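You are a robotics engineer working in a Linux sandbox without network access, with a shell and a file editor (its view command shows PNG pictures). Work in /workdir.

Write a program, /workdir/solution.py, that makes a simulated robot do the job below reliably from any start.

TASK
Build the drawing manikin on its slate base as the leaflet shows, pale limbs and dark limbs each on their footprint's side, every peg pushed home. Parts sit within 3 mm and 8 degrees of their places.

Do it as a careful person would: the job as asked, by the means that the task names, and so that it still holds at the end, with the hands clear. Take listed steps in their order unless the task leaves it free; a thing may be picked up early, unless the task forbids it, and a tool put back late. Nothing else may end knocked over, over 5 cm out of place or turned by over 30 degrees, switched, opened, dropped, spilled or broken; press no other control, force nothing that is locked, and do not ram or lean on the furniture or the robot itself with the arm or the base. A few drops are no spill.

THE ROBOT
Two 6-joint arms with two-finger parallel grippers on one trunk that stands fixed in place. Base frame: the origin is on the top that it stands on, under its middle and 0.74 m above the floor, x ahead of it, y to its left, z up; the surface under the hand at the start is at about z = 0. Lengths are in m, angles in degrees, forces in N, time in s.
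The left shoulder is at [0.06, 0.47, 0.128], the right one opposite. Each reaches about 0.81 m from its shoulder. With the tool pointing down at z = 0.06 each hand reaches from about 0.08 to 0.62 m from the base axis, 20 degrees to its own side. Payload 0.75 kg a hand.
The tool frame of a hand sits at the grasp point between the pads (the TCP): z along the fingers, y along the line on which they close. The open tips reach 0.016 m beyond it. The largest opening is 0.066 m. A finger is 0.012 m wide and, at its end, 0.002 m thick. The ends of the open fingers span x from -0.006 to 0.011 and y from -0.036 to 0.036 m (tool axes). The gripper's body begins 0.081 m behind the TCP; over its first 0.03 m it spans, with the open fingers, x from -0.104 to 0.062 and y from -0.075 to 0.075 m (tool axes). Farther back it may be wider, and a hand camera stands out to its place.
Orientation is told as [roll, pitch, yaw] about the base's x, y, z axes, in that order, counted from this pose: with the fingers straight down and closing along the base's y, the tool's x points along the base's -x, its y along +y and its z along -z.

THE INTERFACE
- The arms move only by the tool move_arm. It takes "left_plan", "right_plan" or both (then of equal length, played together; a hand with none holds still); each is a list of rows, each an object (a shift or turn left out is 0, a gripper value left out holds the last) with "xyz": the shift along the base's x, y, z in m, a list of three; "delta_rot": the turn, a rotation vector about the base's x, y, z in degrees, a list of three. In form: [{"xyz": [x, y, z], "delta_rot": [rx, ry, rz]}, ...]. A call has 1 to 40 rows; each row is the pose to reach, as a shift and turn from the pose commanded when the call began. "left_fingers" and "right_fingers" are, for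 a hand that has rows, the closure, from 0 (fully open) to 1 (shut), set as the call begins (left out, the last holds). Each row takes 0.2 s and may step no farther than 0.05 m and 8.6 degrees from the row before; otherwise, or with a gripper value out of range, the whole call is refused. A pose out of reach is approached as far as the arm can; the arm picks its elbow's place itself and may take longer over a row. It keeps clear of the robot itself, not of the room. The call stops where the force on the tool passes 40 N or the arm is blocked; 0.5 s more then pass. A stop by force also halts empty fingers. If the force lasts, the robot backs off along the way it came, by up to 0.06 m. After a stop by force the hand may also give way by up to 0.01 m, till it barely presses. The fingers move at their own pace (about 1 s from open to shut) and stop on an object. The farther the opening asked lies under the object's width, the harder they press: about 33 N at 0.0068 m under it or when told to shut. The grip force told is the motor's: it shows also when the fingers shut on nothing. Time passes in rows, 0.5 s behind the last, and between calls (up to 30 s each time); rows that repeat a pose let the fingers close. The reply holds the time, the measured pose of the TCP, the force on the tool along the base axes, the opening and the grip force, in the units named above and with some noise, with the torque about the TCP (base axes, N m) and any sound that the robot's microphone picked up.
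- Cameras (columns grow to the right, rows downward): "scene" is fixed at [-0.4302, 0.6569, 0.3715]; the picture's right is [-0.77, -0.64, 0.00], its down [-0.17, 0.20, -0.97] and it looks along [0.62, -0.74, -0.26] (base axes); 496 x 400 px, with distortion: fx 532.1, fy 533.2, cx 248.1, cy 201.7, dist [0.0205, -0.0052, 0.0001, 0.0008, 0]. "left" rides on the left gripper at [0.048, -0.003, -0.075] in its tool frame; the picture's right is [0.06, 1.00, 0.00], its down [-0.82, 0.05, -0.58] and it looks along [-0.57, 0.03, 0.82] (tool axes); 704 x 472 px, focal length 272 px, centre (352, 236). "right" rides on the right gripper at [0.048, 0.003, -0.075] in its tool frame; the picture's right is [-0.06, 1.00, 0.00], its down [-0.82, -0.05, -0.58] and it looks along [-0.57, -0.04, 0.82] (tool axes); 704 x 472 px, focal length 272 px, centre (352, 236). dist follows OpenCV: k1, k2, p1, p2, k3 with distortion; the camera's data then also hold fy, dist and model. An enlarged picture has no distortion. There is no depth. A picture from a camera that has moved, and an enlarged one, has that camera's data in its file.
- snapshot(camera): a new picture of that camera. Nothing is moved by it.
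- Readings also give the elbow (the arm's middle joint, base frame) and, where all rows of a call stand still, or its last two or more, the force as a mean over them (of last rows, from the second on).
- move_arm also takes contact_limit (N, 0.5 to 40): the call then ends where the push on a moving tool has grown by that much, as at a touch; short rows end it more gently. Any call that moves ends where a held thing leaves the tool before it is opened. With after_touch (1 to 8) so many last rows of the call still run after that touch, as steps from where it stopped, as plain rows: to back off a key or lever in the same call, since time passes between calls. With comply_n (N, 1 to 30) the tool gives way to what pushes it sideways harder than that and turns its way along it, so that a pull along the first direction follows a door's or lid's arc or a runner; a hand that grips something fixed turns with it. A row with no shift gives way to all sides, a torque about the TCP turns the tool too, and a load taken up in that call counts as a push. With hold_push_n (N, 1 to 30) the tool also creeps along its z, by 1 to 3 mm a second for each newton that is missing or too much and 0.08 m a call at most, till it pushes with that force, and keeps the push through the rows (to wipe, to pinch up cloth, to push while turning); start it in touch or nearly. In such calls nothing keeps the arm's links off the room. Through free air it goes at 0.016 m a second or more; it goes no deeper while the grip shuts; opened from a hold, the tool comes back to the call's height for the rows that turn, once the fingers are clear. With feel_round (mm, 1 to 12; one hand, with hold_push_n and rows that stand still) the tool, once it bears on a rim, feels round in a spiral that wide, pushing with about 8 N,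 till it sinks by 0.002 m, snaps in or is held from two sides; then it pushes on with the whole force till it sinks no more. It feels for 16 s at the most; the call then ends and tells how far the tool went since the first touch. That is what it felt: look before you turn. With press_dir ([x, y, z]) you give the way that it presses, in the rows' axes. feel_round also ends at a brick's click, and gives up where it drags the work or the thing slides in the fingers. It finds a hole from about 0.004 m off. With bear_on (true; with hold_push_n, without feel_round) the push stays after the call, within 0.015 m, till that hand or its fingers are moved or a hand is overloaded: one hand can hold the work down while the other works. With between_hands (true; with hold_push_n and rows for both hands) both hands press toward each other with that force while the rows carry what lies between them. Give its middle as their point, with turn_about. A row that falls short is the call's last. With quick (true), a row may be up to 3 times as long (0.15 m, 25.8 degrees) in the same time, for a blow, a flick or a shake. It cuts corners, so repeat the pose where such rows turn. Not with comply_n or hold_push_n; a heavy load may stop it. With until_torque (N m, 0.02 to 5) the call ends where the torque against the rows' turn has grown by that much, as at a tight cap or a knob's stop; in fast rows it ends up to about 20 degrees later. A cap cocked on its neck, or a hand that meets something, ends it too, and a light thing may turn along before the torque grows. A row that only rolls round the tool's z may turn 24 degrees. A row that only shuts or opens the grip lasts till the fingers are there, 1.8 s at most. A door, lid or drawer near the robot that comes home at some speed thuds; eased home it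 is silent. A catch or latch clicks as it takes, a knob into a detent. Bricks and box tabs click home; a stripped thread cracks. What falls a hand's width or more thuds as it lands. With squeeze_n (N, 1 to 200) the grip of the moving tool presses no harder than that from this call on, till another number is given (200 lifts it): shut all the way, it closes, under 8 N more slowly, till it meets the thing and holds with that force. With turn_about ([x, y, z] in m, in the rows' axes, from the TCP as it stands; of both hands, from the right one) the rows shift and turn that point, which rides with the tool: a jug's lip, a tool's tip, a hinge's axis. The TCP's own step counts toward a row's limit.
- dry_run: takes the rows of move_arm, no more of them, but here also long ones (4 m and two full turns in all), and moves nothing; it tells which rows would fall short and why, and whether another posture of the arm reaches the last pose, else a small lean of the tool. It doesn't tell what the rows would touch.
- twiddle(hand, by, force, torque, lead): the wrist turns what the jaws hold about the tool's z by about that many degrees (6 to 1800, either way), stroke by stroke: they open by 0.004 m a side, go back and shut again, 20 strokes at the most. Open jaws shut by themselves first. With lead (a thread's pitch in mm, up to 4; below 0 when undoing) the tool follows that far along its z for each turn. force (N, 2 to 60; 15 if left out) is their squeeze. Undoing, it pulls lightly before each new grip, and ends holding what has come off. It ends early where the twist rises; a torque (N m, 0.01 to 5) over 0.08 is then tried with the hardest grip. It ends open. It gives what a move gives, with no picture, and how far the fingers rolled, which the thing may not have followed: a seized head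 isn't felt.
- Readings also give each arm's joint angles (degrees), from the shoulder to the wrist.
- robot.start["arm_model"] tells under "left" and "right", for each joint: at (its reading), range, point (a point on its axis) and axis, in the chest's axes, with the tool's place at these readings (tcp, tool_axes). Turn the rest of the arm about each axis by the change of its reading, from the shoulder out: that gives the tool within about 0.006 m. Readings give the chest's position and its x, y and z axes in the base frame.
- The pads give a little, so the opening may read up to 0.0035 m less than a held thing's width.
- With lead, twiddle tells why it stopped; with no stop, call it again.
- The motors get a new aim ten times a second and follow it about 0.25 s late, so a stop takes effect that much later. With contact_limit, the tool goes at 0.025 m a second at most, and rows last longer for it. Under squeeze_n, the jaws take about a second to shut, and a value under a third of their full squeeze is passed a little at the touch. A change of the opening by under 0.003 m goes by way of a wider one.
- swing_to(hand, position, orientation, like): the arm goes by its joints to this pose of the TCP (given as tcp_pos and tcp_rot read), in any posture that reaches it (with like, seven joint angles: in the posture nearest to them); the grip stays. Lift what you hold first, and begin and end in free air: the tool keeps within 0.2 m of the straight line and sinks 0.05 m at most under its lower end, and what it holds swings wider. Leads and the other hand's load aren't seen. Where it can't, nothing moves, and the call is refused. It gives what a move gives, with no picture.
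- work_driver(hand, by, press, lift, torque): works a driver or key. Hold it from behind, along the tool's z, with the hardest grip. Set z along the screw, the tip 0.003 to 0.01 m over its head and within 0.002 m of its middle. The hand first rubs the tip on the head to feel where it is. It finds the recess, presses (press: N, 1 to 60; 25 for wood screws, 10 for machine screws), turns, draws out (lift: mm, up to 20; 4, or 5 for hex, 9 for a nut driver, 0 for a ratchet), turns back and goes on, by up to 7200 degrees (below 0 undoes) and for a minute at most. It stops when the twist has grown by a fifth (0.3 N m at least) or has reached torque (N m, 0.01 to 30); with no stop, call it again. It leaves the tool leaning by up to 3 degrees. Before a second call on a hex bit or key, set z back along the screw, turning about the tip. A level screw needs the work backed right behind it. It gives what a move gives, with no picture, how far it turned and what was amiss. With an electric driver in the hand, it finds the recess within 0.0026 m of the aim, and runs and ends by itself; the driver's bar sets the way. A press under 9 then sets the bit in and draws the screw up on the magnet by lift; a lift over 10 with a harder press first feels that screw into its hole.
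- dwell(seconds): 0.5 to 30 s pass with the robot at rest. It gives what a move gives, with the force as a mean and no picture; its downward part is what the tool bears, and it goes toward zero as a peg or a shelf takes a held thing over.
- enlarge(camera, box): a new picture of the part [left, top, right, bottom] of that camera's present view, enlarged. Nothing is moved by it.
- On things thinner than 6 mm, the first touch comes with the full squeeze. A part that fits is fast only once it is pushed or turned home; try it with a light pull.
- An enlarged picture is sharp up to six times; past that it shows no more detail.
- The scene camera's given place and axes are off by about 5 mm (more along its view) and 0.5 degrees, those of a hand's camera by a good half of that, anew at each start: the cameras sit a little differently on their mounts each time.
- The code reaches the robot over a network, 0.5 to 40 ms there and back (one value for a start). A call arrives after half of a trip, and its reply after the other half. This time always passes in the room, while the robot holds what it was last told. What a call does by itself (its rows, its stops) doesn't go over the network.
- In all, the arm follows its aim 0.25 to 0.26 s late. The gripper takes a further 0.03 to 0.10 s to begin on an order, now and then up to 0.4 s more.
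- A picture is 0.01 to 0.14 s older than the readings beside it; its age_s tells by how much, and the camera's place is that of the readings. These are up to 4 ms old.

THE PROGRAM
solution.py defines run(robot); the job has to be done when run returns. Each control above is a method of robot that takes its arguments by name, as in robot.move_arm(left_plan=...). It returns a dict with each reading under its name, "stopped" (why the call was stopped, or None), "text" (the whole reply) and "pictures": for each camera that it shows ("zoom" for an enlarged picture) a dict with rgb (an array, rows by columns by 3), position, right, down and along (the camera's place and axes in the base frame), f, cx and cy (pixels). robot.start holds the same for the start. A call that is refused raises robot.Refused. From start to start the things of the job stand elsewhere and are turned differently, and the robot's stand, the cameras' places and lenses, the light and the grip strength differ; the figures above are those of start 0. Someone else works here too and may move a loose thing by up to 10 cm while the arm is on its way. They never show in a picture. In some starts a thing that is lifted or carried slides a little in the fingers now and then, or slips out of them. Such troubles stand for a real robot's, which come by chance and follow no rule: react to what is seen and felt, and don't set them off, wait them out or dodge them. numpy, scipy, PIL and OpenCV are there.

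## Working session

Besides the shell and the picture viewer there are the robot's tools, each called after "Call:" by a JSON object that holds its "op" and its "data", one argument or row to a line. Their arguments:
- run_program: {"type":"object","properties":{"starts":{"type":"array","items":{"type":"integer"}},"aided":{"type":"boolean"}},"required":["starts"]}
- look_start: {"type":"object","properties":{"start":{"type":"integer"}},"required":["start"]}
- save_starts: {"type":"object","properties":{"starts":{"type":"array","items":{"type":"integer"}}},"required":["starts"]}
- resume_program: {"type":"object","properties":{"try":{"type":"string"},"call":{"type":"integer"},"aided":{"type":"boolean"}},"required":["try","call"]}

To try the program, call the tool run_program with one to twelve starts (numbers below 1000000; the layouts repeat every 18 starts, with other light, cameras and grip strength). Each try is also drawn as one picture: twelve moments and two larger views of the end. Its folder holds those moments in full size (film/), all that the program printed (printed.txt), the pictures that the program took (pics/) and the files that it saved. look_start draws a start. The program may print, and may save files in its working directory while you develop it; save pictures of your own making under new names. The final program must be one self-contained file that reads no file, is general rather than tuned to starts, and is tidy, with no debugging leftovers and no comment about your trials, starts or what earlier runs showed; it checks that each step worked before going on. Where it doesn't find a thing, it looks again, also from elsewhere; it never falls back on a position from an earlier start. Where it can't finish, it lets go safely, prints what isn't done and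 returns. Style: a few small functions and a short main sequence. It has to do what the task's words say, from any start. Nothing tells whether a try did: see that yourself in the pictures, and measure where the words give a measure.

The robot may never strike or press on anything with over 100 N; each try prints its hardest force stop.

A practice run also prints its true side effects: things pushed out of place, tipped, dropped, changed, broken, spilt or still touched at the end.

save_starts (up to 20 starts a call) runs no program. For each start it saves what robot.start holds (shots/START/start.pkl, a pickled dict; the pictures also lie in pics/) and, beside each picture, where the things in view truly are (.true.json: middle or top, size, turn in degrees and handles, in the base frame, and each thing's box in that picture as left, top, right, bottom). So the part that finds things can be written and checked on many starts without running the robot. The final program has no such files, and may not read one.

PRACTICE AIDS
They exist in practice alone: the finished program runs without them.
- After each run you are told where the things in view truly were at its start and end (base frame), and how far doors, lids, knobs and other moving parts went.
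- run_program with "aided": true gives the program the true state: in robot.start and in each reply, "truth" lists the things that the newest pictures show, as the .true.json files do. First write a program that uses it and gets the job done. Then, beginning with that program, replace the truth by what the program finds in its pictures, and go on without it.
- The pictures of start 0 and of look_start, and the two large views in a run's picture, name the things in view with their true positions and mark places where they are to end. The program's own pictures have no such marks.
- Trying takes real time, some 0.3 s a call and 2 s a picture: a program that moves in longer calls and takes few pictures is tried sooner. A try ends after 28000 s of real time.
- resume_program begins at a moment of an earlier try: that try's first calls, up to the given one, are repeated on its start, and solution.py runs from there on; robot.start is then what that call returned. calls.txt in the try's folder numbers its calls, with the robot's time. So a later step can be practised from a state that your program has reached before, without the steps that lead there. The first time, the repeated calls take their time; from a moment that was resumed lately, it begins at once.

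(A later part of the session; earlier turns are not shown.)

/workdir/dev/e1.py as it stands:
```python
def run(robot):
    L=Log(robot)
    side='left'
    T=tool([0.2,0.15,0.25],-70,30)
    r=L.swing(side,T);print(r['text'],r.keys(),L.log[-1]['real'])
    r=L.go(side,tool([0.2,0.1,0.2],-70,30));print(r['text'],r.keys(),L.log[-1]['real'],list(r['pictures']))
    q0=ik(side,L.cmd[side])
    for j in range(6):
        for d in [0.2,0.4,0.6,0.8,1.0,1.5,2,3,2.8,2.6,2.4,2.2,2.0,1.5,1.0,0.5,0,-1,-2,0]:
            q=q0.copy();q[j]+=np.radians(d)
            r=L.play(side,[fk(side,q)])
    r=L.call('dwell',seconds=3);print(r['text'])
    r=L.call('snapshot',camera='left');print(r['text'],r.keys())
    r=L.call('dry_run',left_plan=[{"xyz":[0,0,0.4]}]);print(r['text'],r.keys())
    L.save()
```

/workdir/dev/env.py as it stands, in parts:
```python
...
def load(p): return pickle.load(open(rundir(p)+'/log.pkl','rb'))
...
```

```bash
cd /workdir; cat dev/hook.py; cat dev/env.py dev/d.py dev/odd.py dev/ov.py dev/sub.py dev/tr.py; ls runs | tail -30
```

```text
# ======== dev hook
import pickle as _pk, time as _tm, traceback as _tb
_LOG=[];_TXT=[];_OV=[]
np.set_printoptions(precision=2,suppress=True,linewidth=200)
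def dbg(*a): _TXT.append('[%d] '%len(_LOG)+' '.join(('%.2f'%x if isinstance(x,(float,np.floating)) else str(x)) for x in a))
U6=np.r_[[1000]*3,[1/DEG]*3]
def overlay(view,bodies):
    im=(255*(np.clip(view.image,0,255)/255.)**0.8).astype('u1');o=Outline(view,bodies);b=o.match(1.2)[1]
    for p,w in zip(view.pixels(o.points),b): cv2.circle(im,(int(round(p[0])),int(round(p[1]))),1,(0,255,0) if w>0.35 else (255,0,0),-1)
    return im[:,:,::-1].copy()
_fit=fit
def fit(scene,spread,*a,**k):
    x=_fit(scene,spread,*a,**k)
    if _OVER[0]:
        for i,(v,b) in enumerate(scene(x)[-2:]): _OV.append((len(_LOG),cv2.imencode('.jpg',overlay(v,b),[1,80])[1]))
    return x
_OVER=[True]
_TR={}
def _true(name,pieces):
    t=_TR.get(name)
    if t is None: return None
    V=np.vstack([c for c,_ in pieces]);mid=(V.min(0)+V.max(0))/2;T=turn(z=t['yaw']*DEG);T[:3,3]=np.array(t['centre'])-T[:3,:3]@mid;return T,t['tilt']
def _nm(p): return ('%s manikin %s'%(p.tone,p.kind)) if p.place[0,3] else 'manikin '+p.kind
def chk(arm,p,frame):
    t=_true(_nm(p),p.pieces)
    if t is not None and t[1]>8:
        V=np.vstack([c for c,_ in p.pieces]);return 'vs truth mid %s tilt %s'%(np.round((apply(frame,(V.min(0)+V.max(0))/2)-_TR[_nm(p)]['centre'])*1e3,1),t[1])
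    return '' if t is None else 'vs truth %s tilt %s'%(np.round(change(t[0],frame)*U6,1),t[1])
def final(arm,p):
    t=_true(_nm(p),p.pieces);b=_true('manikin base',BASE_PIECES)
    return '' if t is None or b is None else 'TRUE %s tilt %s'%(np.round(change(p.place,inverse(b[0])@t[0])*U6,1)[[0,1,2,5]],t[1])
def plays(f): return ' '.join('%s(%.1f,%.1f,%.1f,%.1f)'%(p.tone[0]+p.kind[0],*(v*U6)[2:]) for p,v in f.play.items())
def trunk():
    t=_TR.get('manikin chest');return 'tilt %d'%t['tilt'] if t and t['centre'][2]>.2 else ''
def ending(robot,bench):
    robot.snapshot(camera='scene');return '; '.join(p.name+' '+final(None,p)[5:] for p in bench.parts[6:])
def _seen(truth):
    for t in truth or []:
        o=_TR.get(t['name'])
        if o and 'centre' in t and t['centre'][2]<.07 and o['centre'][2]<.07 and np.hypot(*np.subtract(t['centre'],o['centre'])[:2])>.004: dbg('MOVED',t['name'],np.round(np.array(o['centre'])*1e3).astype(int),np.round(np.array(t['centre'])*1e3).astype(int),o.get('yaw'),t.get('yaw'),t.get('tilt'))
        _TR[t['name']]=t
class _Proxy:
    def __init__(s,r): s._r=r;s.start=r.start;s.Refused=r.Refused;_seen(r.start.get('truth'))
    def __getattr__(s,name):
        def call(**kw):
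            t=_tm.time()
            try: r=getattr(s._r,name)(**kw)
            except s.Refused as e:
                _LOG.append(dict(name=name,kw=kw,refused=str(e)));dbg('REFUSED',name,e);raise
            d={k:v for k,v in r.items() if k!='pictures'}
            d['pics']={k:{a:b for a,b in v.items() if a!='rgb'} for k,v in r.get('pictures',{}).items()}
            _LOG.append(dict(name=name,kw=kw,reply=d,real=_tm.time()-t))
            _seen(r.get('truth'))
            odd={k:v for k,v in d.items() if v and k not in('text','t','truth','pics','taken') and not k.startswith(('left_','right_','chest','left joints','right joints')) and name not in('enlarge','dry_run')}
            if odd: dbg('NOTE',name,odd)
            return r
        return call
_STATES={}
_FIELDS=('offset','white','command','goal','mount','adrift')
def keep(bench):
    _STATES[len(_LOG)+_BASE[0]]=_pk.dumps(dict(arms=[{k:getattr(a,k) for k in _FIELDS} for a in bench.arms],parts=[{k:getattr(p,k) for k in('pose','home','first_pose','mounted','snapped')} for p in bench.parts],base=bench.figure.base,truth=_TR,
        start=_START[0]));return len(_LOG)+_BASE[0]
_BASE=[0];_START=[None]
def _slim(s): return dict({k:v for k,v in s.items() if k.startswith(('left_','right_'))},pictures={k:{a:b for a,b in v.items() if a!='rgb'} for k,v in s['pictures'].items()})
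def _resume(proxy):
    global calibrate
    import base64
    S=_pk.loads(base64.b64decode(_RESUME[1]));_BASE[0]=_RESUME[0];now=proxy.start;_TR.update(S['truth'])
    proxy.start=S['start']
    for p in proxy.start['pictures'].values(): p['rgb']=np.zeros((472,704,3),'u1')
    init=Bench.__init__
    def restore(self,robot):
        init(self,robot);self.figure=Figure(self.parts,S['base'])
        for a,d in zip(self.arms,S['arms']): vars(a).update(d);a.note(now)
        for p,d in zip(self.parts,S['parts']): vars(p).update(d)
    Bench.__init__=restore
_run=run
def run(robot):
    t=_tm.time()
    try:
        proxy=_Proxy(robot)
        if '_RESUME' in globals(): _resume(proxy)
        _START[0]=_slim(proxy.start);_run(proxy)
    except Exception: dbg(_tb.format_exc());print(_tb.format_exc()[-600:])
    finally:
        dbg('real',_tm.time()-t,'cpu',_tm.process_time())
        _pk.dump(dict(start=robot.start,log=_LOG),open('log.pkl','wb'));_pk.dump(_STATES,open('states.pkl','wb'));_pk.dump(_OV,open('ov.pkl','wb'));open('dbg.txt','w').write('\n'.join(_TXT)+'\n')
import glob,pickle,sys,os,json
exec(''.join(open(f).read() for f in sorted(glob.glob('/workdir/src/*.py'))))
np.set_printoptions(precision=2,suppress=True,linewidth=200)
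U6=np.r_[[1000]*3,[1/DEG]*3]
def rundir(p): return p if os.path.isdir(p) else sorted(glob.glob("/workdir/runs/"+p+"*"))[0]
def load(p): return pickle.load(open(rundir(p)+'/log.pkl','rb'))
def track(p,side):
    """per call: (n, joint rows commanded, joints read, force, entry)"""
    D=load(p);cmd=read_pose(D['start'],side);out=[]
    for n,l in enumerate(D['log']):
        if 'reply' not in l: continue
        k=l['kw']
        if l['name']=='swing_to' and k['hand']==side: rows=[read_pose({side+'_tcp_pos':k['position'],side+'_tcp_rot':k['orientation']},side)]
        elif l['name']=='move_arm' and side+'_plan' in k: rows=[changed(cmd,np.r_[r['xyz'],np.radians(r['delta_rot'])]) for r in k[side+'_plan']]
        else: continue
        r=l['reply'];out.append((n+1,np.array([joints_for(side,c) for c in [cmd]+rows]),joints_for(side,read_pose(r,side)),np.array(r.get(side+'_mean force',r[side+'_contact_force'])),l));cmd=rows[-1]
    return out
def pictures(p):
    """call number -> picture dict (with rgb, camera, last reading), and the merged truth"""
    run=rundir(p);D=load(p);files=[f for f in sorted(glob.glob(run+'/pics/*.png'),key=lambda f:int(os.path.basename(f).split('_')[0])) if not os.path.basename(f).startswith('000')]
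    out={};last=D['start'];truth={t['name']:t for t in last.get('truth',[])};k=0
    for n,l in enumerate(D['log']):
        r=l.get('reply')
        if not r: continue
        if 'left_tcp_pos' in r: last=r
        truth.update({t['name']:t for t in r.get('truth',[])})
        if r['pics']: out[n+1]=dict(list(r['pics'].values())[0],file=files[k],cam=l['kw'].get('camera'),last=last,truth=dict(truth));k+=1
    return out,truth,D
def view_of(c):
    v=View(dict(c,rgb=cv2.imread(c['file'])[:,:,::-1]))
    if c['cam'] in SIDES: v.joints=joints_for(c['cam'],read_pose(c['last'],c['cam']));v.width=c['last'][c['cam']+'_width']
    return v
def show(ims,cols,sc=1):
    ims=[cv2.resize(np.clip(i,0,255).astype('u1'),None,fx=sc,fy=sc,interpolation=cv2.INTER_AREA) for i in ims];ims=[i if i.ndim==3 else np.dstack([i]*3) for i in ims]
    while len(ims)%cols: ims.append(ims[0]*0)
    cv2.imwrite('/tmp/a.png',np.vstack([np.hstack(ims[i:i+cols]) for i in range(0,len(ims),cols)])[:,:,::-1])
def overlay(view,bodies,r=1):
    im=np.clip(view.image,0,255).astype('u1').copy();o=Outline(view,bodies);b=o.match(1.2)[1]
    for p,w in zip(view.pixels(o.points),b): cv2.circle(im,(int(round(p[0])),int(round(p[1]))),r,(0,255,0) if w>0.35 else (255,0,0),-1)
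    return im
def truepose(t,pieces):
    V=np.vstack([c for c,_ in pieces]);mid=(V.min(0)+V.max(0))/2;T=turn(z=t['yaw']*DEG);T[:3,3]=np.array(t['centre'])-T[:3,:3]@mid;T[2,3]=t['foot_top_z'][0];return T
if os.path.exists('/tmp/a.png'): os.remove('/tmp/a.png')
def state(p):
    S=pickle.load(open(rundir(p)+'/states.pkl','rb'));return {k:pickle.loads(v) for k,v in S.items()}
def cal_view(c,S):
    """calibrated view of a logged picture; .tool = tool pose"""
    side=c['cam'];a=S['arms'][list(SIDES).index(side)];v=view_of(c);st=S['start']
    told=inverse(forward(side,joints_for(side,read_pose(st,side))))@camera_pose(st['pictures'][side])
    v.tool=forward(side,v.joints+a['offset']);v.camera=v.tool@a['mount'];v.white=a['white'];v.riders=[(finger_pieces(v.width),inverse(a['mount']))];return v
PARTS={p.name:p for p in kit()}
"""d.py run [from-part [to-part]]: compact view of dbg.txt"""
import sys,re,glob
run=sorted(glob.glob('/workdir/runs/'+sys.argv[1]+'*'))[0];on=len(sys.argv)<3;o=[]
def flush():
    if o: print('   ',' | '.join(o));o.clear()
for l in open(run+'/dbg.txt'):
    if '=====' in l:
        if not on and sys.argv[2] in l: on=True
        elif on and len(sys.argv)>3 and sys.argv[3] in l: break
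    if not on or '] route' in l or 'grasp err' in l: continue
    if '] down' in l:
        n=re.findall(r'-?\d+\.?\d*',l);o.append(('' if o else '[%s] '%n[0])+'%.1f,%.1f,%.1f p%d F%d'%tuple(float(n[i]) for i in(1,2,3,7,10))+(' t'+n[-1] if 'tilt' in l and n[-1]!='0' else ''));continue
    if "'heard': 'snap'" in l: o.append('SNAP');continue
    flush();print(re.sub(r'(\.\d)\d(?=[^\[]*\])',r'\1',re.sub(r' +',' ',l.rstrip()))[:150])
flush()
"""odd.py prefix: unusual lines of all runs with that prefix"""
import re,sys,glob,numpy as np
for r in sorted(glob.glob('/workdir/runs/'+sys.argv[1]+'*')):
    print(r.split('/')[-1]);part='';last=0
    for l in open(r+'/dbg.txt'):
        l=re.sub(r'(\.\d)\d(?=[^\[]*\])',r'\1',re.sub(' +',' ',l.strip()))
        if '=====' in l: part=l.split('=====')[1].strip()
        n=np.array(re.findall(r'-?\d+\.?\d*',l),float)
        if '] held' in l and (np.abs(n[1:4]).max()>2.2 or np.abs(n[4:7]).max()>2.5 or n[7]<0.62): print('  ',part,l)
        if '] check' in l and (np.abs(n[1:4]).max()>2 or np.abs(n[4:7]).max()>3 or min(n[7:9])<0.6): print('  ',part,l)
        if 'NOTE' in l and 'snap' not in l or 'MOVED' in l or 'Error' in l or 'REFUSED' in l: print('  ',part,l[:170])
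"""ov.py run cols scale call call ... : overlays (last made at each call number) -> /tmp/a.png ; p<call> = raw picture of that call"""
import sys,pickle,cv2,numpy as np,glob,os
def pic_files(run):
    L=pickle.load(open(run+'/log.pkl','rb'))['log']
    files=[f for f in sorted(glob.glob(run+'/pics/*.png'),key=lambda f:int(os.path.basename(f).split('_')[0])) if not os.path.basename(f).startswith('000')]
    return dict(zip([i+1 for i,l in enumerate(L) if l.get('reply',{}).get('pics')],files))
if __name__=='__main__':
    if os.path.exists('/tmp/a.png'): os.remove('/tmp/a.png')
    run=sorted(glob.glob('/workdir/runs/'+sys.argv[1]+'*'))[0] if not os.path.isdir(sys.argv[1]) else sys.argv[1];cols=int(sys.argv[2]);sc=float(sys.argv[3])
    O=dict(pickle.load(open(run+'/ov.pkl','rb'))) if os.path.exists(run+'/ov.pkl') else {};F=pic_files(run) if os.path.exists(run+'/log.pkl') else {};ims=[]
    for a in sys.argv[4:]:
        if a[0]=='p': k=min(F,key=lambda k:abs(k-int(a[1:])));im=cv2.imread(F[k])
        elif a[0]=='f': k=a;im=cv2.imread(sorted(glob.glob(run+'/film/*'))[int(a[1:])])
        else: k=min(O,key=lambda k:abs(k-int(a)));im=cv2.imdecode(O[k],1)
        if im.shape[1]==704: im=im[::-1,::-1]
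        c=np.zeros((472,704,3),'u1');s=min(472/im.shape[0],704/im.shape[1]);im=cv2.resize(im,None,fx=s,fy=s);c[:im.shape[0],:im.shape[1]]=im[:472,:704]
        c=cv2.resize(c,None,fx=sc,fy=sc,interpolation=cv2.INTER_AREA);cv2.putText(c,str(k),(3,14),0,.5,(0,255,255));ims.append(c)
    while len(ims)%cols: ims.append(ims[0]*0)
    cv2.imwrite('/tmp/a.png',np.vstack([np.hstack(ims[i:i+cols]) for i in range(0,len(ims),cols)]))
def sub(f,a,b,c=1):
    f='/workdir/'+f;s=open(f).read();assert a in s,(f,a);open(f,'w').write(s.replace(a,b) if c==0 else s.replace(a,b,c))
def between(f,a,b,new):
    f='/workdir/'+f;s=open(f).read();i=s.index(a);j=s.index(b,i) if b else len(s);open(f,'w').write(s[:i]+new+s[j:])
"""tr.py run from to name.. : truth of named things in the manikin base's frame (mm; origin of the part), per call"""
exec(open('/workdir/dev/env.py').read())
D=load(sys.argv[1]);T={t['name']:t for t in D['start'].get('truth',[])}
S=pickle.load(open(rundir(sys.argv[1])+'/states.pkl','rb'))
if S: T.update(pickle.loads(S[min(S)])['truth'])
for n,l in enumerate(D['log'][:int(sys.argv[3])]):
    r=l.get('reply',{});T.update({t['name']:t for t in r.get('truth',[])})
    if n+1>=int(sys.argv[2]):
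        b=T['manikin base'];B=inverse(shift(*b['centre'][:2])@turn(z=b['yaw']*DEG))
        print(n+1,r.get('heard',''),*[r.get(s+'_width') for s in SIDES if s+'_plan' in l['kw']],*['%s %s y%d t%d;'%(t['name'][-5:],np.round(apply(B,t['centre'])*1e3,1),t['yaw']-b['yaw'],t['tilt']) for t in r.get('truth',[]) if t['name'].replace('manikin ','') in sys.argv[4:]])
020_start25
021_start25
022_start25
023_start25
024_start25
025_start25
026_start25
027_start25
028_start0
028_start10
028_start11
028_start12
028_start13
028_start5
028_start6
028_start7
029_start0
029_start1
029_start11
029_start12
029_start14
029_start15
029_start2
029_start3
029_start4
029_start5
029_start8
029_start9
030_start2
031_start2
```

Call:
{"op": "run_program", "data": {
  "starts": [2,7],
  "aided": true
}}

```text
start 2: the program ran to its end; ended at 994 s after 717 calls; force stops 0; side effects: none; picture: runs/032_start2/film.png
truly, at the start (base frame, m): manikin base middle [0.158, -0.058, 0.015], turned -89.0 degrees; pale manikin upper arm middle [0.127, 0.187, 0.022], turned 99.0 degrees; pale manikin forearm middle [0.192, 0.122, 0.042], turned -81.0 degrees; pale manikin hand middle [0.073, 0.176, 0.028], turned -81.0 degrees; dark manikin upper arm middle [0.119, -0.273, 0.022], turned -94.0 degrees; dark manikin forearm middle [0.179, -0.204, 0.042], turned -94.0 degrees; dark manikin hand middle [0.064, -0.267, 0.028], turned 86.0 degrees; manikin pelvis middle [0.22, 0.268, 0.039], turned -81.0 degrees; pale manikin foot middle [0.073, 0.109, 0.027], turned -81.0 degrees; pale manikin shin middle [0.197, 0.189, 0.051], turned -81.0 degrees; pale manikin thigh middle [0.256, 0.137, 0.053], turned -81.0 degrees; dark manikin foot middle [0.059, -0.199, 0.027],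 turned -94.0 degrees; dark manikin shin middle [0.189, -0.27, 0.051], turned -94.0 degrees; dark manikin thigh middle [0.244, -0.214, 0.053], turned -94.0 degrees; manikin chest middle [0.218, -0.347, 0.045], turned -4.0 degrees; manikin neck middle [0.062, 0.249, 0.023], turned -81.0 degrees
truly, at the end (base frame, m): manikin base middle [0.158, -0.058, 0.015], turned -89.0 degrees; pale manikin upper arm middle [0.156, 0.011, 0.303], turned 92.0 degrees; pale manikin forearm middle [0.155, 0.04, 0.338], turned -58.0 degrees; pale manikin hand middle [0.155, 0.038, 0.38], turned -88.0 degrees; dark manikin upper arm middle [0.16, -0.127, 0.303], turned -88.0 degrees; dark manikin forearm middle [0.161, -0.156, 0.338], turned 178.0 degrees; dark manikin hand middle [0.16, -0.153, 0.38], turned 93.0 degrees; manikin pelvis middle [0.158, -0.058, 0.231], turned -88.0 degrees; pale manikin foot middle [0.148, -0.041, 0.04], turned -89.0 degrees; pale manikin shin middle [0.158, -0.041, 0.09], turned -94.0 degrees; pale manikin thigh middle [0.158, -0.041, 0.167], turned -80.0 degrees; dark manikin foot middle [0.149, -0.075, 0.04], turned -89.0 degrees; dark manikin shin middle [0.159, -0.075, 0.09], turned -62.0 degrees; dark manikin thigh middle [0.159, -0.075, 0.167], turned -36.0 degrees; manikin chest middle [0.158, -0.058, 0.287], turned -88.0 degrees; manikin neck middle [0.158, -0.058, 0.327], turned -172.0 degrees
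the dark foot is not where it was

start 7: the program ran to its end; ended at 724 s after 500 calls; force stops 0; side effects: none; picture: runs/032_start7/film.png
truly, at the start (base frame, m): manikin base middle [0.169, 0.004, 0.015], turned -108.0 degrees; pale manikin upper arm middle [0.123, 0.245, 0.022], turned 102.0 degrees; pale manikin forearm middle [0.191, 0.183, 0.042], turned -78.0 degrees; pale manikin hand middle [0.069, 0.232, 0.028], turned -78.0 degrees; dark manikin upper arm middle [0.122, -0.222, 0.022], turned -87.0 degrees; dark manikin forearm middle [0.173, -0.146, 0.042], turned -87.0 degrees; dark manikin hand middle [0.067, -0.224, 0.028], turned 93.0 degrees; manikin pelvis middle [0.213, 0.331, 0.039], turned -78.0 degrees; pale manikin foot middle [0.073, 0.164, 0.027], turned -78.0 degrees; pale manikin shin middle [0.193, 0.25, 0.051], turned -78.0 degrees; pale manikin thigh middle [0.254, 0.201, 0.053], turned -78.0 degrees; dark manikin foot middle [0.054, -0.157, 0.027], turned -87.0 degrees; dark manikin shin middle [0.192, -0.21, 0.051], turned -87.0 degrees; dark manikin thigh middle [0.238, -0.147, 0.053], turned -87.0 degrees; manikin chest middle [0.231, -0.283, 0.045], turned 3.0 degrees; manikin neck middle [0.055, 0.304, 0.023], turned -78.0 degrees
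truly, at the end (base frame, m): manikin base middle [0.169, 0.004, 0.015], turned -108.0 degrees; pale manikin upper arm middle [0.123, 0.245, 0.022], turned 102.0 degrees; pale manikin forearm middle [0.191, 0.183, 0.042], turned -78.0 degrees; pale manikin hand middle [0.069, 0.232, 0.028], turned -78.0 degrees; dark manikin upper arm middle [0.122, -0.223, 0.022], turned -87.0 degrees; dark manikin forearm middle [0.173, -0.146, 0.042], turned -87.0 degrees; dark manikin hand middle [0.067, -0.224, 0.028], turned 93.0 degrees; manikin pelvis middle [0.17, 0.004, 0.231], turned -108.0 degrees; pale manikin foot middle [0.165, 0.023, 0.04], turned -108.0 degrees; pale manikin shin middle [0.174, 0.02, 0.09], turned -95.0 degrees; pale manikin thigh middle [0.174, 0.02, 0.167], turned -95.0 degrees; dark manikin foot middle [0.154, -0.009, 0.04], turned -108.0 degrees; dark manikin shin middle [0.164, -0.012, 0.09], turned -75.0 degrees; dark manikin thigh middle [0.164, -0.012, 0.167], turned -90.0 degrees; manikin chest middle [0.17, 0.004, 0.287], turned -108.0 degrees; manikin neck middle [0.055, 0.304, 0.023], turned -78.0 degrees
the left hand does not get to its place
the left hand does not get to its place
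the left hand does not get to its place
the left hand does not get to its place
the left hand does not get to its place
the left hand does not get to its place
```

```bash
cd /workdir; python3 dev/d.py 032_start7 neck | head -50; python3 dev/d.py 032_start2 | grep -E "=====|check|sunk|MISSED|RESEAT|TROUBLE|END|real|fallen|examined|put"
```

```text
[307] ===== neck 307
[307] costs [1.8 1.8 1.8 1.8]
[309] grip left 25.00 [-62.5 -13.8 151.3 -26.5 57.3 134.3] [-78.8 11.5 57.5 6.6 87.0 -15.2]
[311] locate [ 1.2 -0.6 2.1 -0.0 0.0 -0.9] 0.82 0.98 vs truth [ 6.9 -2.7 1.7 -0. 0. 32.6] tilt 0
[312] NOTE move_arm {'left hand out of reach, approached as far as the arm can': "row 8 (row 8: the arm would meet the robot's body; short by 0.008 m 
[313] locate [-0.7 -0.1 -1.2 -0.0 0.0 0.3] 0.80 0.98 vs truth [ 6.2 -2.9 0.4 -0. 0.1 32.9] tilt 0
[320] TROUBLE the left hand does not get to its place
[322] ===== chest 322
[328] check [-0.1 0.3 0.1 -0.1 0.1 -0.2 ] 0.80 0.87 TRUE [-0.3 1. 0.8 0. ] tilt 0 pp(0.2,-0.1,0.1,-0.1) pc(-0.0,-0.1,0.0,-0.1)
[328] ===== neck 328
[336] seen pale upper arm 0.92 vs truth [ 6.3 -2. -0. 0. 0. -0.2] tilt 0
[336] seen pale forearm 0.90 vs truth [ 7.3 -1.1 0.2 0. 0. 77. ] tilt 0
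[336] seen pale hand 0.88 vs truth [ 6.7 -1.3 0. 0. -0.1 0.2] tilt 0
[336] seen neck 0.85 vs truth [ 5.9 -2.2 0.1 0.1 -0. 77.1] tilt 0
[336] fallen neck 0.85 0.04 vs truth [ 5.9 -2.2 -0.1 0. -0. 75.2] tilt 0
[342] examined neck 0.79 0.09 vs truth [ 5.2 -3.3 -1.9 -0. -0.1 77.3] tilt 0
[342] costs [1.8 1.8 1.8 1.8]
[344] grip left 25.00 [-63.1 -13.0 151.0 -26.4 57.0 135.0] [-78.8 11.5 57.5 6.6 87.0 -15.2 ]
[346] locate [ 1.8 0.5 3.6 -0.0 0.0 0.0] 0.82 0.98 vs truth [ 7.1 -2.8 1.7 -0. -0.1 32.4] tilt 0
[347] NOTE move_arm {'left hand out of reach, approached as far as the arm can': "row 8 (row 8: the arm would meet the robot's body; short by 0.008 m 
[348] locate [-0.7 -0.0 -1.3 -0.0 0.0 0.2] 0.81 0.98 vs truth [ 6.3 -2.8 0.3 -0.1 0. 32.7] tilt 0
[355] TROUBLE the left hand does not get to its place
[357] ===== chest 357
[363] check [-0.1 0.3 0.1 -0.1 0.1 -0.1] 0.79 0.86 TRUE [-0.3 1. 0.8 0. ] tilt 0 pp(0.1,-0.1,0.1,-0.1) pc(-0.0,-0.1,0.1,-0.1)
[363] ===== neck 363
[371] seen pale upper arm 0.91 vs truth [ 6.5 -1.7 -0.4 0. 0. -0.3] tilt 0
[371] seen pale forearm 0.89 vs truth [ 7.5 -0.8 0.1 0.1 -0.1 76.3] tilt 0
[371] seen pale hand 0.88 vs truth [ 6.8 -1.1 -0.7 0. -0.1 0.1] tilt 0
[371] seen neck 0.86 vs truth [ 6. -1.8 -0.6 -0. -0. 77.6] tilt 0
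[371] fallen neck 0.85 0.02 vs truth [ 5.9 -1.8 -0.7 -0. -0. 77.5] tilt 0
[377] examined neck 0.81 0.33 vs truth [ 6. -2.7 -1.6 -0.3 -0.2 80.2] tilt 0
[377] costs [1.8 1.8 1.8 1.8]
[379] grip left 25.00 [-62.4 -14.0 151.8 -26.9 56.4 133.3] [-78.8 11.4 57.6 6.7 87.0 -15.2]
[381] locate [ 0.8 -0.0 3.2 0.0 0.1 0. ] 0.82 0.98 vs truth [ 6.9 -2.7 1.6 -0.1 -0.2 35.2] tilt 0
[382] NOTE move_arm {'left hand out of reach, approached as far as the arm can': "row 8 (row 8: the arm would meet the robot's body; short by 0.008 m 
[383] locate [-0.3 -0.0 -1.2 -0.0 0.1 0.2] 0.81 0.98 vs truth [ 6.6 -2.7 0.4 -0.1 -0.1 35.4] tilt 0
[390] TROUBLE the left hand does not get to its place
[392] ===== chest 392
[398] check [-0.1 0.3 0.1 -0.1 0.1 -0.1] 0.77 0.87 TRUE [-0.3 1. 0.8 0. ] tilt 0 pp(0.2,-0.1,0.1,-0.1) pc(0.0,-0.1,0.1,-0.1)
[398] ===== neck 398
[406] seen pale upper arm 0.92 vs truth [ 6.1 -1.9 -1. 0. -0. -0.2] tilt 0
[406] seen pale forearm 0.89 vs truth [ 7.3 -1.1 -0.6 -0. -0. 77.1] tilt 0
[406] seen pale hand 0.90 vs truth [ 6.2 -1.4 -1.4 0. -0.2 -0.1] tilt 0
[406] seen neck 0.88 vs truth [ 5.4 -2. -1.3 0. -0. 76.5] tilt 0
[406] fallen neck 0.88 0.04 vs truth [ 5.3 -2. -1.4 0. -0. 76.3] tilt 0
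[412] examined neck 0.78 0.13 vs truth [ 5.6 -2.9 -1.5 -0.1 -0.1 78.7] tilt 0
[412] costs [1.8 1.8 1.8 1.8]
[414] grip left 25.00 [-62.7 -13.5 151.3 -26.6 56.9 134.2] [-78.8 11.5 57.5 6.6 86.9 -15.2]
[416] locate [ 1.5 0.2 3.3 -0.0 0.0 -2.3] 0.82 0.98 vs truth [ 7.1 -2.7 1.9 -0. -0.1 31.3] tilt 0
[417] NOTE move_arm {'left hand out of reach, approached as far as the arm can': "row 8 (row 8: the arm would meet the robot's body; short by 0.009 m 
[53] ===== pale foot 53
[82] check [-0.1 0.0 0.3 0.0 -0.0 -0.2] 0.83 0.78 TRUE [-0.2 0.2 -0.2 0. ] tilt 0 pf(0.4,0.1,-0.0,-0.3)
[82] ===== dark foot 82
[89] TROUBLE the dark foot is not where it was
[95] ===== dark foot 95
[103] fallen dark foot 0.88 0.03 vs truth [ 2.9 -1.4 -0.8 -0. -0. 0.6] tilt 0
[109] examined dark foot 0.78 0.21 vs truth [ 2.8 -1.4 -0. -0.1 -0.2 -0.2] tilt 0
[140] check [ 0.0 0. 0.2 -0.0 -0.0 -0.1] 0.86 0.82 TRUE [-0.2 0.7 -0.2 0. ] tilt 0 df(0.2,-0.0,-0.0,-0.2)
[140] ===== pale shin 140
[169] check [-0.2 0.0 0.2 0.2 -0.0 0.0] 0.82 0.85 TRUE [ 0. 0.3 -0.2 -5. ] tilt 0 ps(0.2,0.2,-0.0,0.0)
[169] ===== dark shin 169
[201] check [-0.2 0.3 -0.2 -0.0 -0.0 0. ] 0.87 0.77 TRUE [ 0. 0.7 -0.2 27. ] tilt 0 ds(-0.3,-0.1,-0.1,0.0)
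[201] ===== pale thigh 201
[231] check [-0.1 -0.0 0.6 -0.0 -0.0 -0. ] 0.78 0.85 TRUE [0. 0.3 0.8 9. ] tilt 0 pt(0.6,-0.0,-0.0,-0.0)
[231] ===== dark thigh 231
[261] check [ 0.1 -0.0 0.0 0.0 0.0 0. ] 0.84 0.78 TRUE [ 0. 0.7 0.8 53. ] tilt 0 dt(0.0,0.1,0.1,0.0)
[261] ===== pelvis 261
[296] check [ 0.3 0.1 -0.2 0.0 0.0 0.4] 0.81 0.88 TRUE [0. 0. 0.8 1. ] tilt 0 pp(-0.2,0.1,0.0,0.5)
[296] ===== chest 296
[327] check [ 0.5 0.2 0.1 -0.0 -0.0 0.3] 0.82 0.87 TRUE [0. 0. 0.8 1. ] tilt 0 pp(-0.1,-0.0,-0.0,0.3) pc(0.2,-0.0,-0.0,0.0)
[327] ===== neck 327
[358] check [ 0.4 0.2 0.2 -0. 0.0 0.2] 0.82 0.87 TRUE [ 0. 0. 0.8 -83. ] tilt 0 pp(0.1,-0.0,0.1,0.2) pn(0.2,0.0,-0.0,-0.0)
[358] ===== head 358
[406] check [ 0.4 -0.0 0.3 0.3 -0.1 0.4] 0.74 0.86 pp(0.2,0.1,0.1,0.5) ph(0.2,0.3,-0.3,0.0)
[406] ===== pale upper arm 406
[446] check [-0.2 -0.2 0.1 0.1 0.8 0.2] 0.83 0.90 TRUE [-0.3 -0.3 0. 1. ] tilt 1 pp(0.1,-0.1,0.2,0.1) pu(0.2,0.1,1.1,0.2)
[446] ===== dark upper arm 446
[483] check [ 0.3 1.1 -0.0 0.1 1. 0.6] 0.80 0.82 TRUE [0.3 1.3 0. 1. ] tilt 1 pp(0.1,-0.1,-0.1,0.7) pu(0.0,0.0,0.0,0.0) du(0.1,0.2,1.1,0.0)
[483] ===== pale forearm 483
[506] sunk -0.23 5.35 tilt 0
[515] check [-0.8 0.5 -0.6 -0.0 -1.1 -0.1] 0.75 0.90 TRUE [-0. -0.3 -0.7 30. ] tilt 1 pp(0.1,-0.1,0.0,-0.0) pu(0.1,-0.0,0.9,-0.1) du(0.1,0.0,0.5,-0.1)
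[515] ===== dark forearm 515
[540] sunk -0.32 5.87 tilt 0
[551] check [ 0.5 1.5 -0.9 -0.5 0.7 0.7] 0.77 0.87 TRUE [ 0.1 2.3 -0.7 -94. ] tilt 1 pp(0.1,-0.0,-0.1,0.5) pu(0.3,0.0,0.5,0.4) du(-0.1,-0.2,1.1,0.2) p
[551] RESEAT
[566] check [ 0.3 1.2 -0.5 -0.4 0.7 0.5] 0.73 0.86 TRUE [ 0. 1.3 -0.7 -93. ] tilt 1 pp(0.4,0.0,-0.2,0.5) pu(0.3,-0.0,0.6,0.2) du(-0.0,-0.2,1.1,0.1) pf
[566] ===== pale hand 566
[590] sunk 0.83 5.21 tilt 0
[599] check [-1.7 0.5 -0.8 -0.4 -0.8 3.6] 0.71 0.86 TRUE [-1.4 -0.5 -0.5 5. ] tilt 1 pp(-0.1,-0.2,0.2,-0.1) pu(0.2,-0.1,1.0,0.1) du(0.3,0.1,0.6,0.2) p
[599] RESEAT
[619] check [-1.6 0.4 -0.7 -0.3 -0.8 -0.2] 0.72 0.86 TRUE [-1.5 -1.4 -0.5 1. ] tilt 1 pp(-0.1,-0.2,0.2,-0.2) pu(0.1,-0.1,1.0,0.1) du(0.2,0.1,0.6,0.1) 
[619] RESEAT
[638] check [-1.4 0.3 -0.6 -0.3 -0.8 0.1] 0.74 0.86 TRUE [-1.5 -1.4 -0.5 1. ] tilt 1 pp(-0.0,-0.2,0.2,-0.1) pu(0.2,-0.1,0.9,0.2) du(0.2,0.0,0.6,0.2) p
[638] ===== dark hand 638
[661] sunk -0.18 6.28 tilt 0
[670] check [-1.3 -1.7 -0.8 0.2 -1.0 -3.1] 0.71 0.84 TRUE [ 0.5 2.2 -0.5 -3. ] tilt 1 pp(0.1,-0.2,-0.3,0.3) pu(0.4,-0.0,0.6,0.0) du(-0.1,-0.2,0.9,-0.0
[670] RESEAT
[687] check [-1.3 -1.0 -0.8 -0.0 -1.0 0.9] 0.69 0.83 TRUE [ 0.5 1.4 -0.5 1. ] tilt 1 pp(0.2,-0.1,-0.2,0.3) pu(0.3,-0.1,0.5,0.0) du(-0.1,-0.1,1.0,-0.1)
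[687] RESEAT
[701] check [-1.3 -0.7 -0.7 -0.3 -1.1 1.3] 0.71 0.85 TRUE [ 0.5 0.4 -0.5 2. ] tilt 1 pp(0.1,-0.2,-0.3,0.2) pu(0.4,-0.1,0.5,0.0) du(-0.1,-0.0,1.0,-0.1)
[705] check [0.1 0.0 0.3 0.0 0.0 0.0] 0.75 0.88 pp(0.2,-0.0,0.1,0.0) ph(0.1,0.0,-0.0,0.0) pu(0.1,0.0,1.0,0.1) du(0.0,-0.2,1.0,-0.1) pf(-0.1,-0.0,-0.2,
[710] check [-1.5 0.9 -0.6 -0.3 -0.8 -0.1] 0.72 0.86 TRUE [-1.5 -1.4 -0.5 1. ] tilt 1 pp(-0.0,-0.2,0.2,-0.4) pu(0.1,-0.1,1.0,0.1) du(0.2,0.1,0.7,0.1) 
[715] check [-1.3 -0.6 -0.8 -0.2 -1.0 1.3] 0.73 0.84 TRUE [ 0.5 0.4 -0.5 2. ] tilt 1 pp(0.1,-0.1,-0.2,0.2) pu(0.4,-0.0,0.6,0.1) du(-0.1,-0.1,0.9,-0.1)
[717] END pelvis [0. 0. 0.8 1. ] tilt 0; chest [0. 0. 0.8 1. ] tilt 0; neck [ 0. 0. 0.8 -83. ] tilt 0; head ; pale upper arm [-0.3 -0.3 0. 1. ] tilt 1
[717] real 1109.32 cpu 147.64
```

```bash
cd /workdir; cat > /tmp/q.py <<'E'
exec(open('/workdir/dev/env.py').read())
D=load('032_start7')
for n in (309,310,312,314,315,316):
    l=D['log'][n-1];print(n,l['name'],len(l['kw'].get('left_plan',[])),l['kw'].get('left_fingers'),l['reply']['text'][:900].replace('\n',' | ') if n in(309,312) else [v for k,v in l['reply'].items() if 'reach' in k]);print()
E
python3 /tmp/q.py; python3 dev/d.py 032_start2 head "pale upper" | cut -c1-220
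```

```text
309 dry_run 14 None every row is in reach

310 move_arm 20 0.0 []

312 move_arm 9 0.48484848484848486 t: 434.6 | left_tcp_pos: [0.0618, 0.3083, 0.0556] | left_tcp_rot: [-0.9, -25.2, 178.3] | left_contact_force: [1.6, -1.2, 5.3] | left_wrist_torque: [0.31, 0.12, -0.16] | left_width: 0.0339 | left_grip_force: 0.1 | left_joint angles: [62.6, -18.6, 0.0, 149.2, 23.7, 65.1, -132.4] | left_elbow: [0.042, 0.5049, 0.431] | left hand out of reach, approached as far as the arm can: row 8 (row 8: the arm would meet the robot's body; short by 0.008 m and 0.0 degrees) | right_tcp_pos: [0.1792, -0.3271, 0.2515] | right_tcp_rot: [6.8, 1.8, 40.5] | right_contact_force: [3.0, 3.6, 1.4] | right_wrist_torque: [0.11, -0.04, 0.03] | right_width: 0.0546 | right_grip_force: 0.2 | right_joint angles: [42.8, -31.9, 0.0, 115.1, 6.9, 98.3, 3.3] | right_elbow: [-0.019, -0.543, 0.414] | left joints allow a turn about the tool's z of: [40.0, -300.0] | chest position: [0.0, 0.0001, 0.128] | chest axes: [[1.0, 0.0, 0.0], [0.0, 1.0, 0.0], [0.0, 0.0, 1.0]]

314 move_arm 5 None []

315 move_arm 1 None []

316 move_arm 1 None []

[358] ===== head 358
[358] costs [5.1 5.5 5.8 5.9]
[368] grip right 30.00 [ 77.0 -8.6 144.5 7.8 73.2 -169.0] [76.1 -3.2 71.8 0.5 81.4 -0.9]
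[370] locate [ 0.4 1.1 1.3 0.0 -0.1 1.8] 0.84 0.99
[372] locate [-0.1 0.0 -0.4 0.1 -0.0 0.3 ] 0.81 0.99
[377] width 30.00 32.00
[380] figure [ 0.0 0.9 0.0 -0.1 0.2 0.2] 0.53 pp(0.0,-0.1,-0.1,0.2)
[380] held [ 0.0 0.0 0.2 0.3 -0.4 -0.3] 0.86
[382] figure [-0.1 -0.0 0.1 0.0 -0.2 -0.1 ] 0.80 pp(0.0,0.0,-0.0,0.0)
[382] held [ 0.0 0.0 -0.0 -0.0 -0.0 -0. ] 0.85
    [383] 0.6,0.4,16.3 p0 F12 | 0.6,0.2,13.2 p0 F11 | -0.2,0.3,11.3 p0 F10 | -0.2,0.2,9.7 p0 F12 | 0.3,0.1,9.3 p0 F11 | -1.4,-0.1,8.9 p0 F13 t1 | 0.1,0.1,7.5 p1 F-5 | 0.1,-0.1,7.4 p1 F14 | -0.1,-0.7,7.4 p2 F10 | 0.1,0.2,
[406] check [ 0.4 -0.0 0.3 0.3 -0.1 0.4] 0.74 0.86 pp(0.2,0.1,0.1,0.5) ph(0.2,0.3,-0.3,0.0)
```

```bash
cd /workdir; grep -h "out of reach" runs/02[89]*/dbg.txt runs/03*/dbg.txt | sed -E 's/^\[[0-9]+\] //' | cut -c1-200 | sort | uniq -c | sort -rn | head -20; grep -l "out of reach" runs/0[123]*/dbg.txt; grep -h "\] route" runs/02[89]*/dbg.txt runs/032*/dbg.txt | awk '{print $3}' | sort -n | uniq -c
```

```text
      3 NOTE move_arm {'left hand out of reach, approached as far as the arm can': "row 8 (row 8: the arm would meet the robot's body; short by 0.008 m and 0.0 degrees)"}
      2 NOTE move_arm {'left hand out of reach, approached as far as the arm can': "row 8 (row 8: the arm would meet the robot's body; short by 0.009 m and 0.0 degrees)"}
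      1 NOTE move_arm {'left hand out of reach, approached as far as the arm can': "row 7 (row 7: the arm would meet the robot's body; short by 0.01 m and 0.0 degrees)"}
      1 NOTE move_arm {'left hand out of reach, approached as far as the arm can': "row 7 (row 7: the arm would meet the robot's body; short by 0.005 m and 0.0 degrees)"}
runs/021_start25/dbg.txt
runs/029_start8/dbg.txt
runs/032_start7/dbg.txt
    961 0.00
     11 0.02
      3 0.03
     22 0.04
     11 0.05
      2 0.06
      1 0.07
      1 0.10
      5 0.11
      3 0.13
      1 0.15
      2 0.16
      2 0.22
      4 0.27
      1 0.28
      2 0.29
      4 0.30
      1 0.40
```

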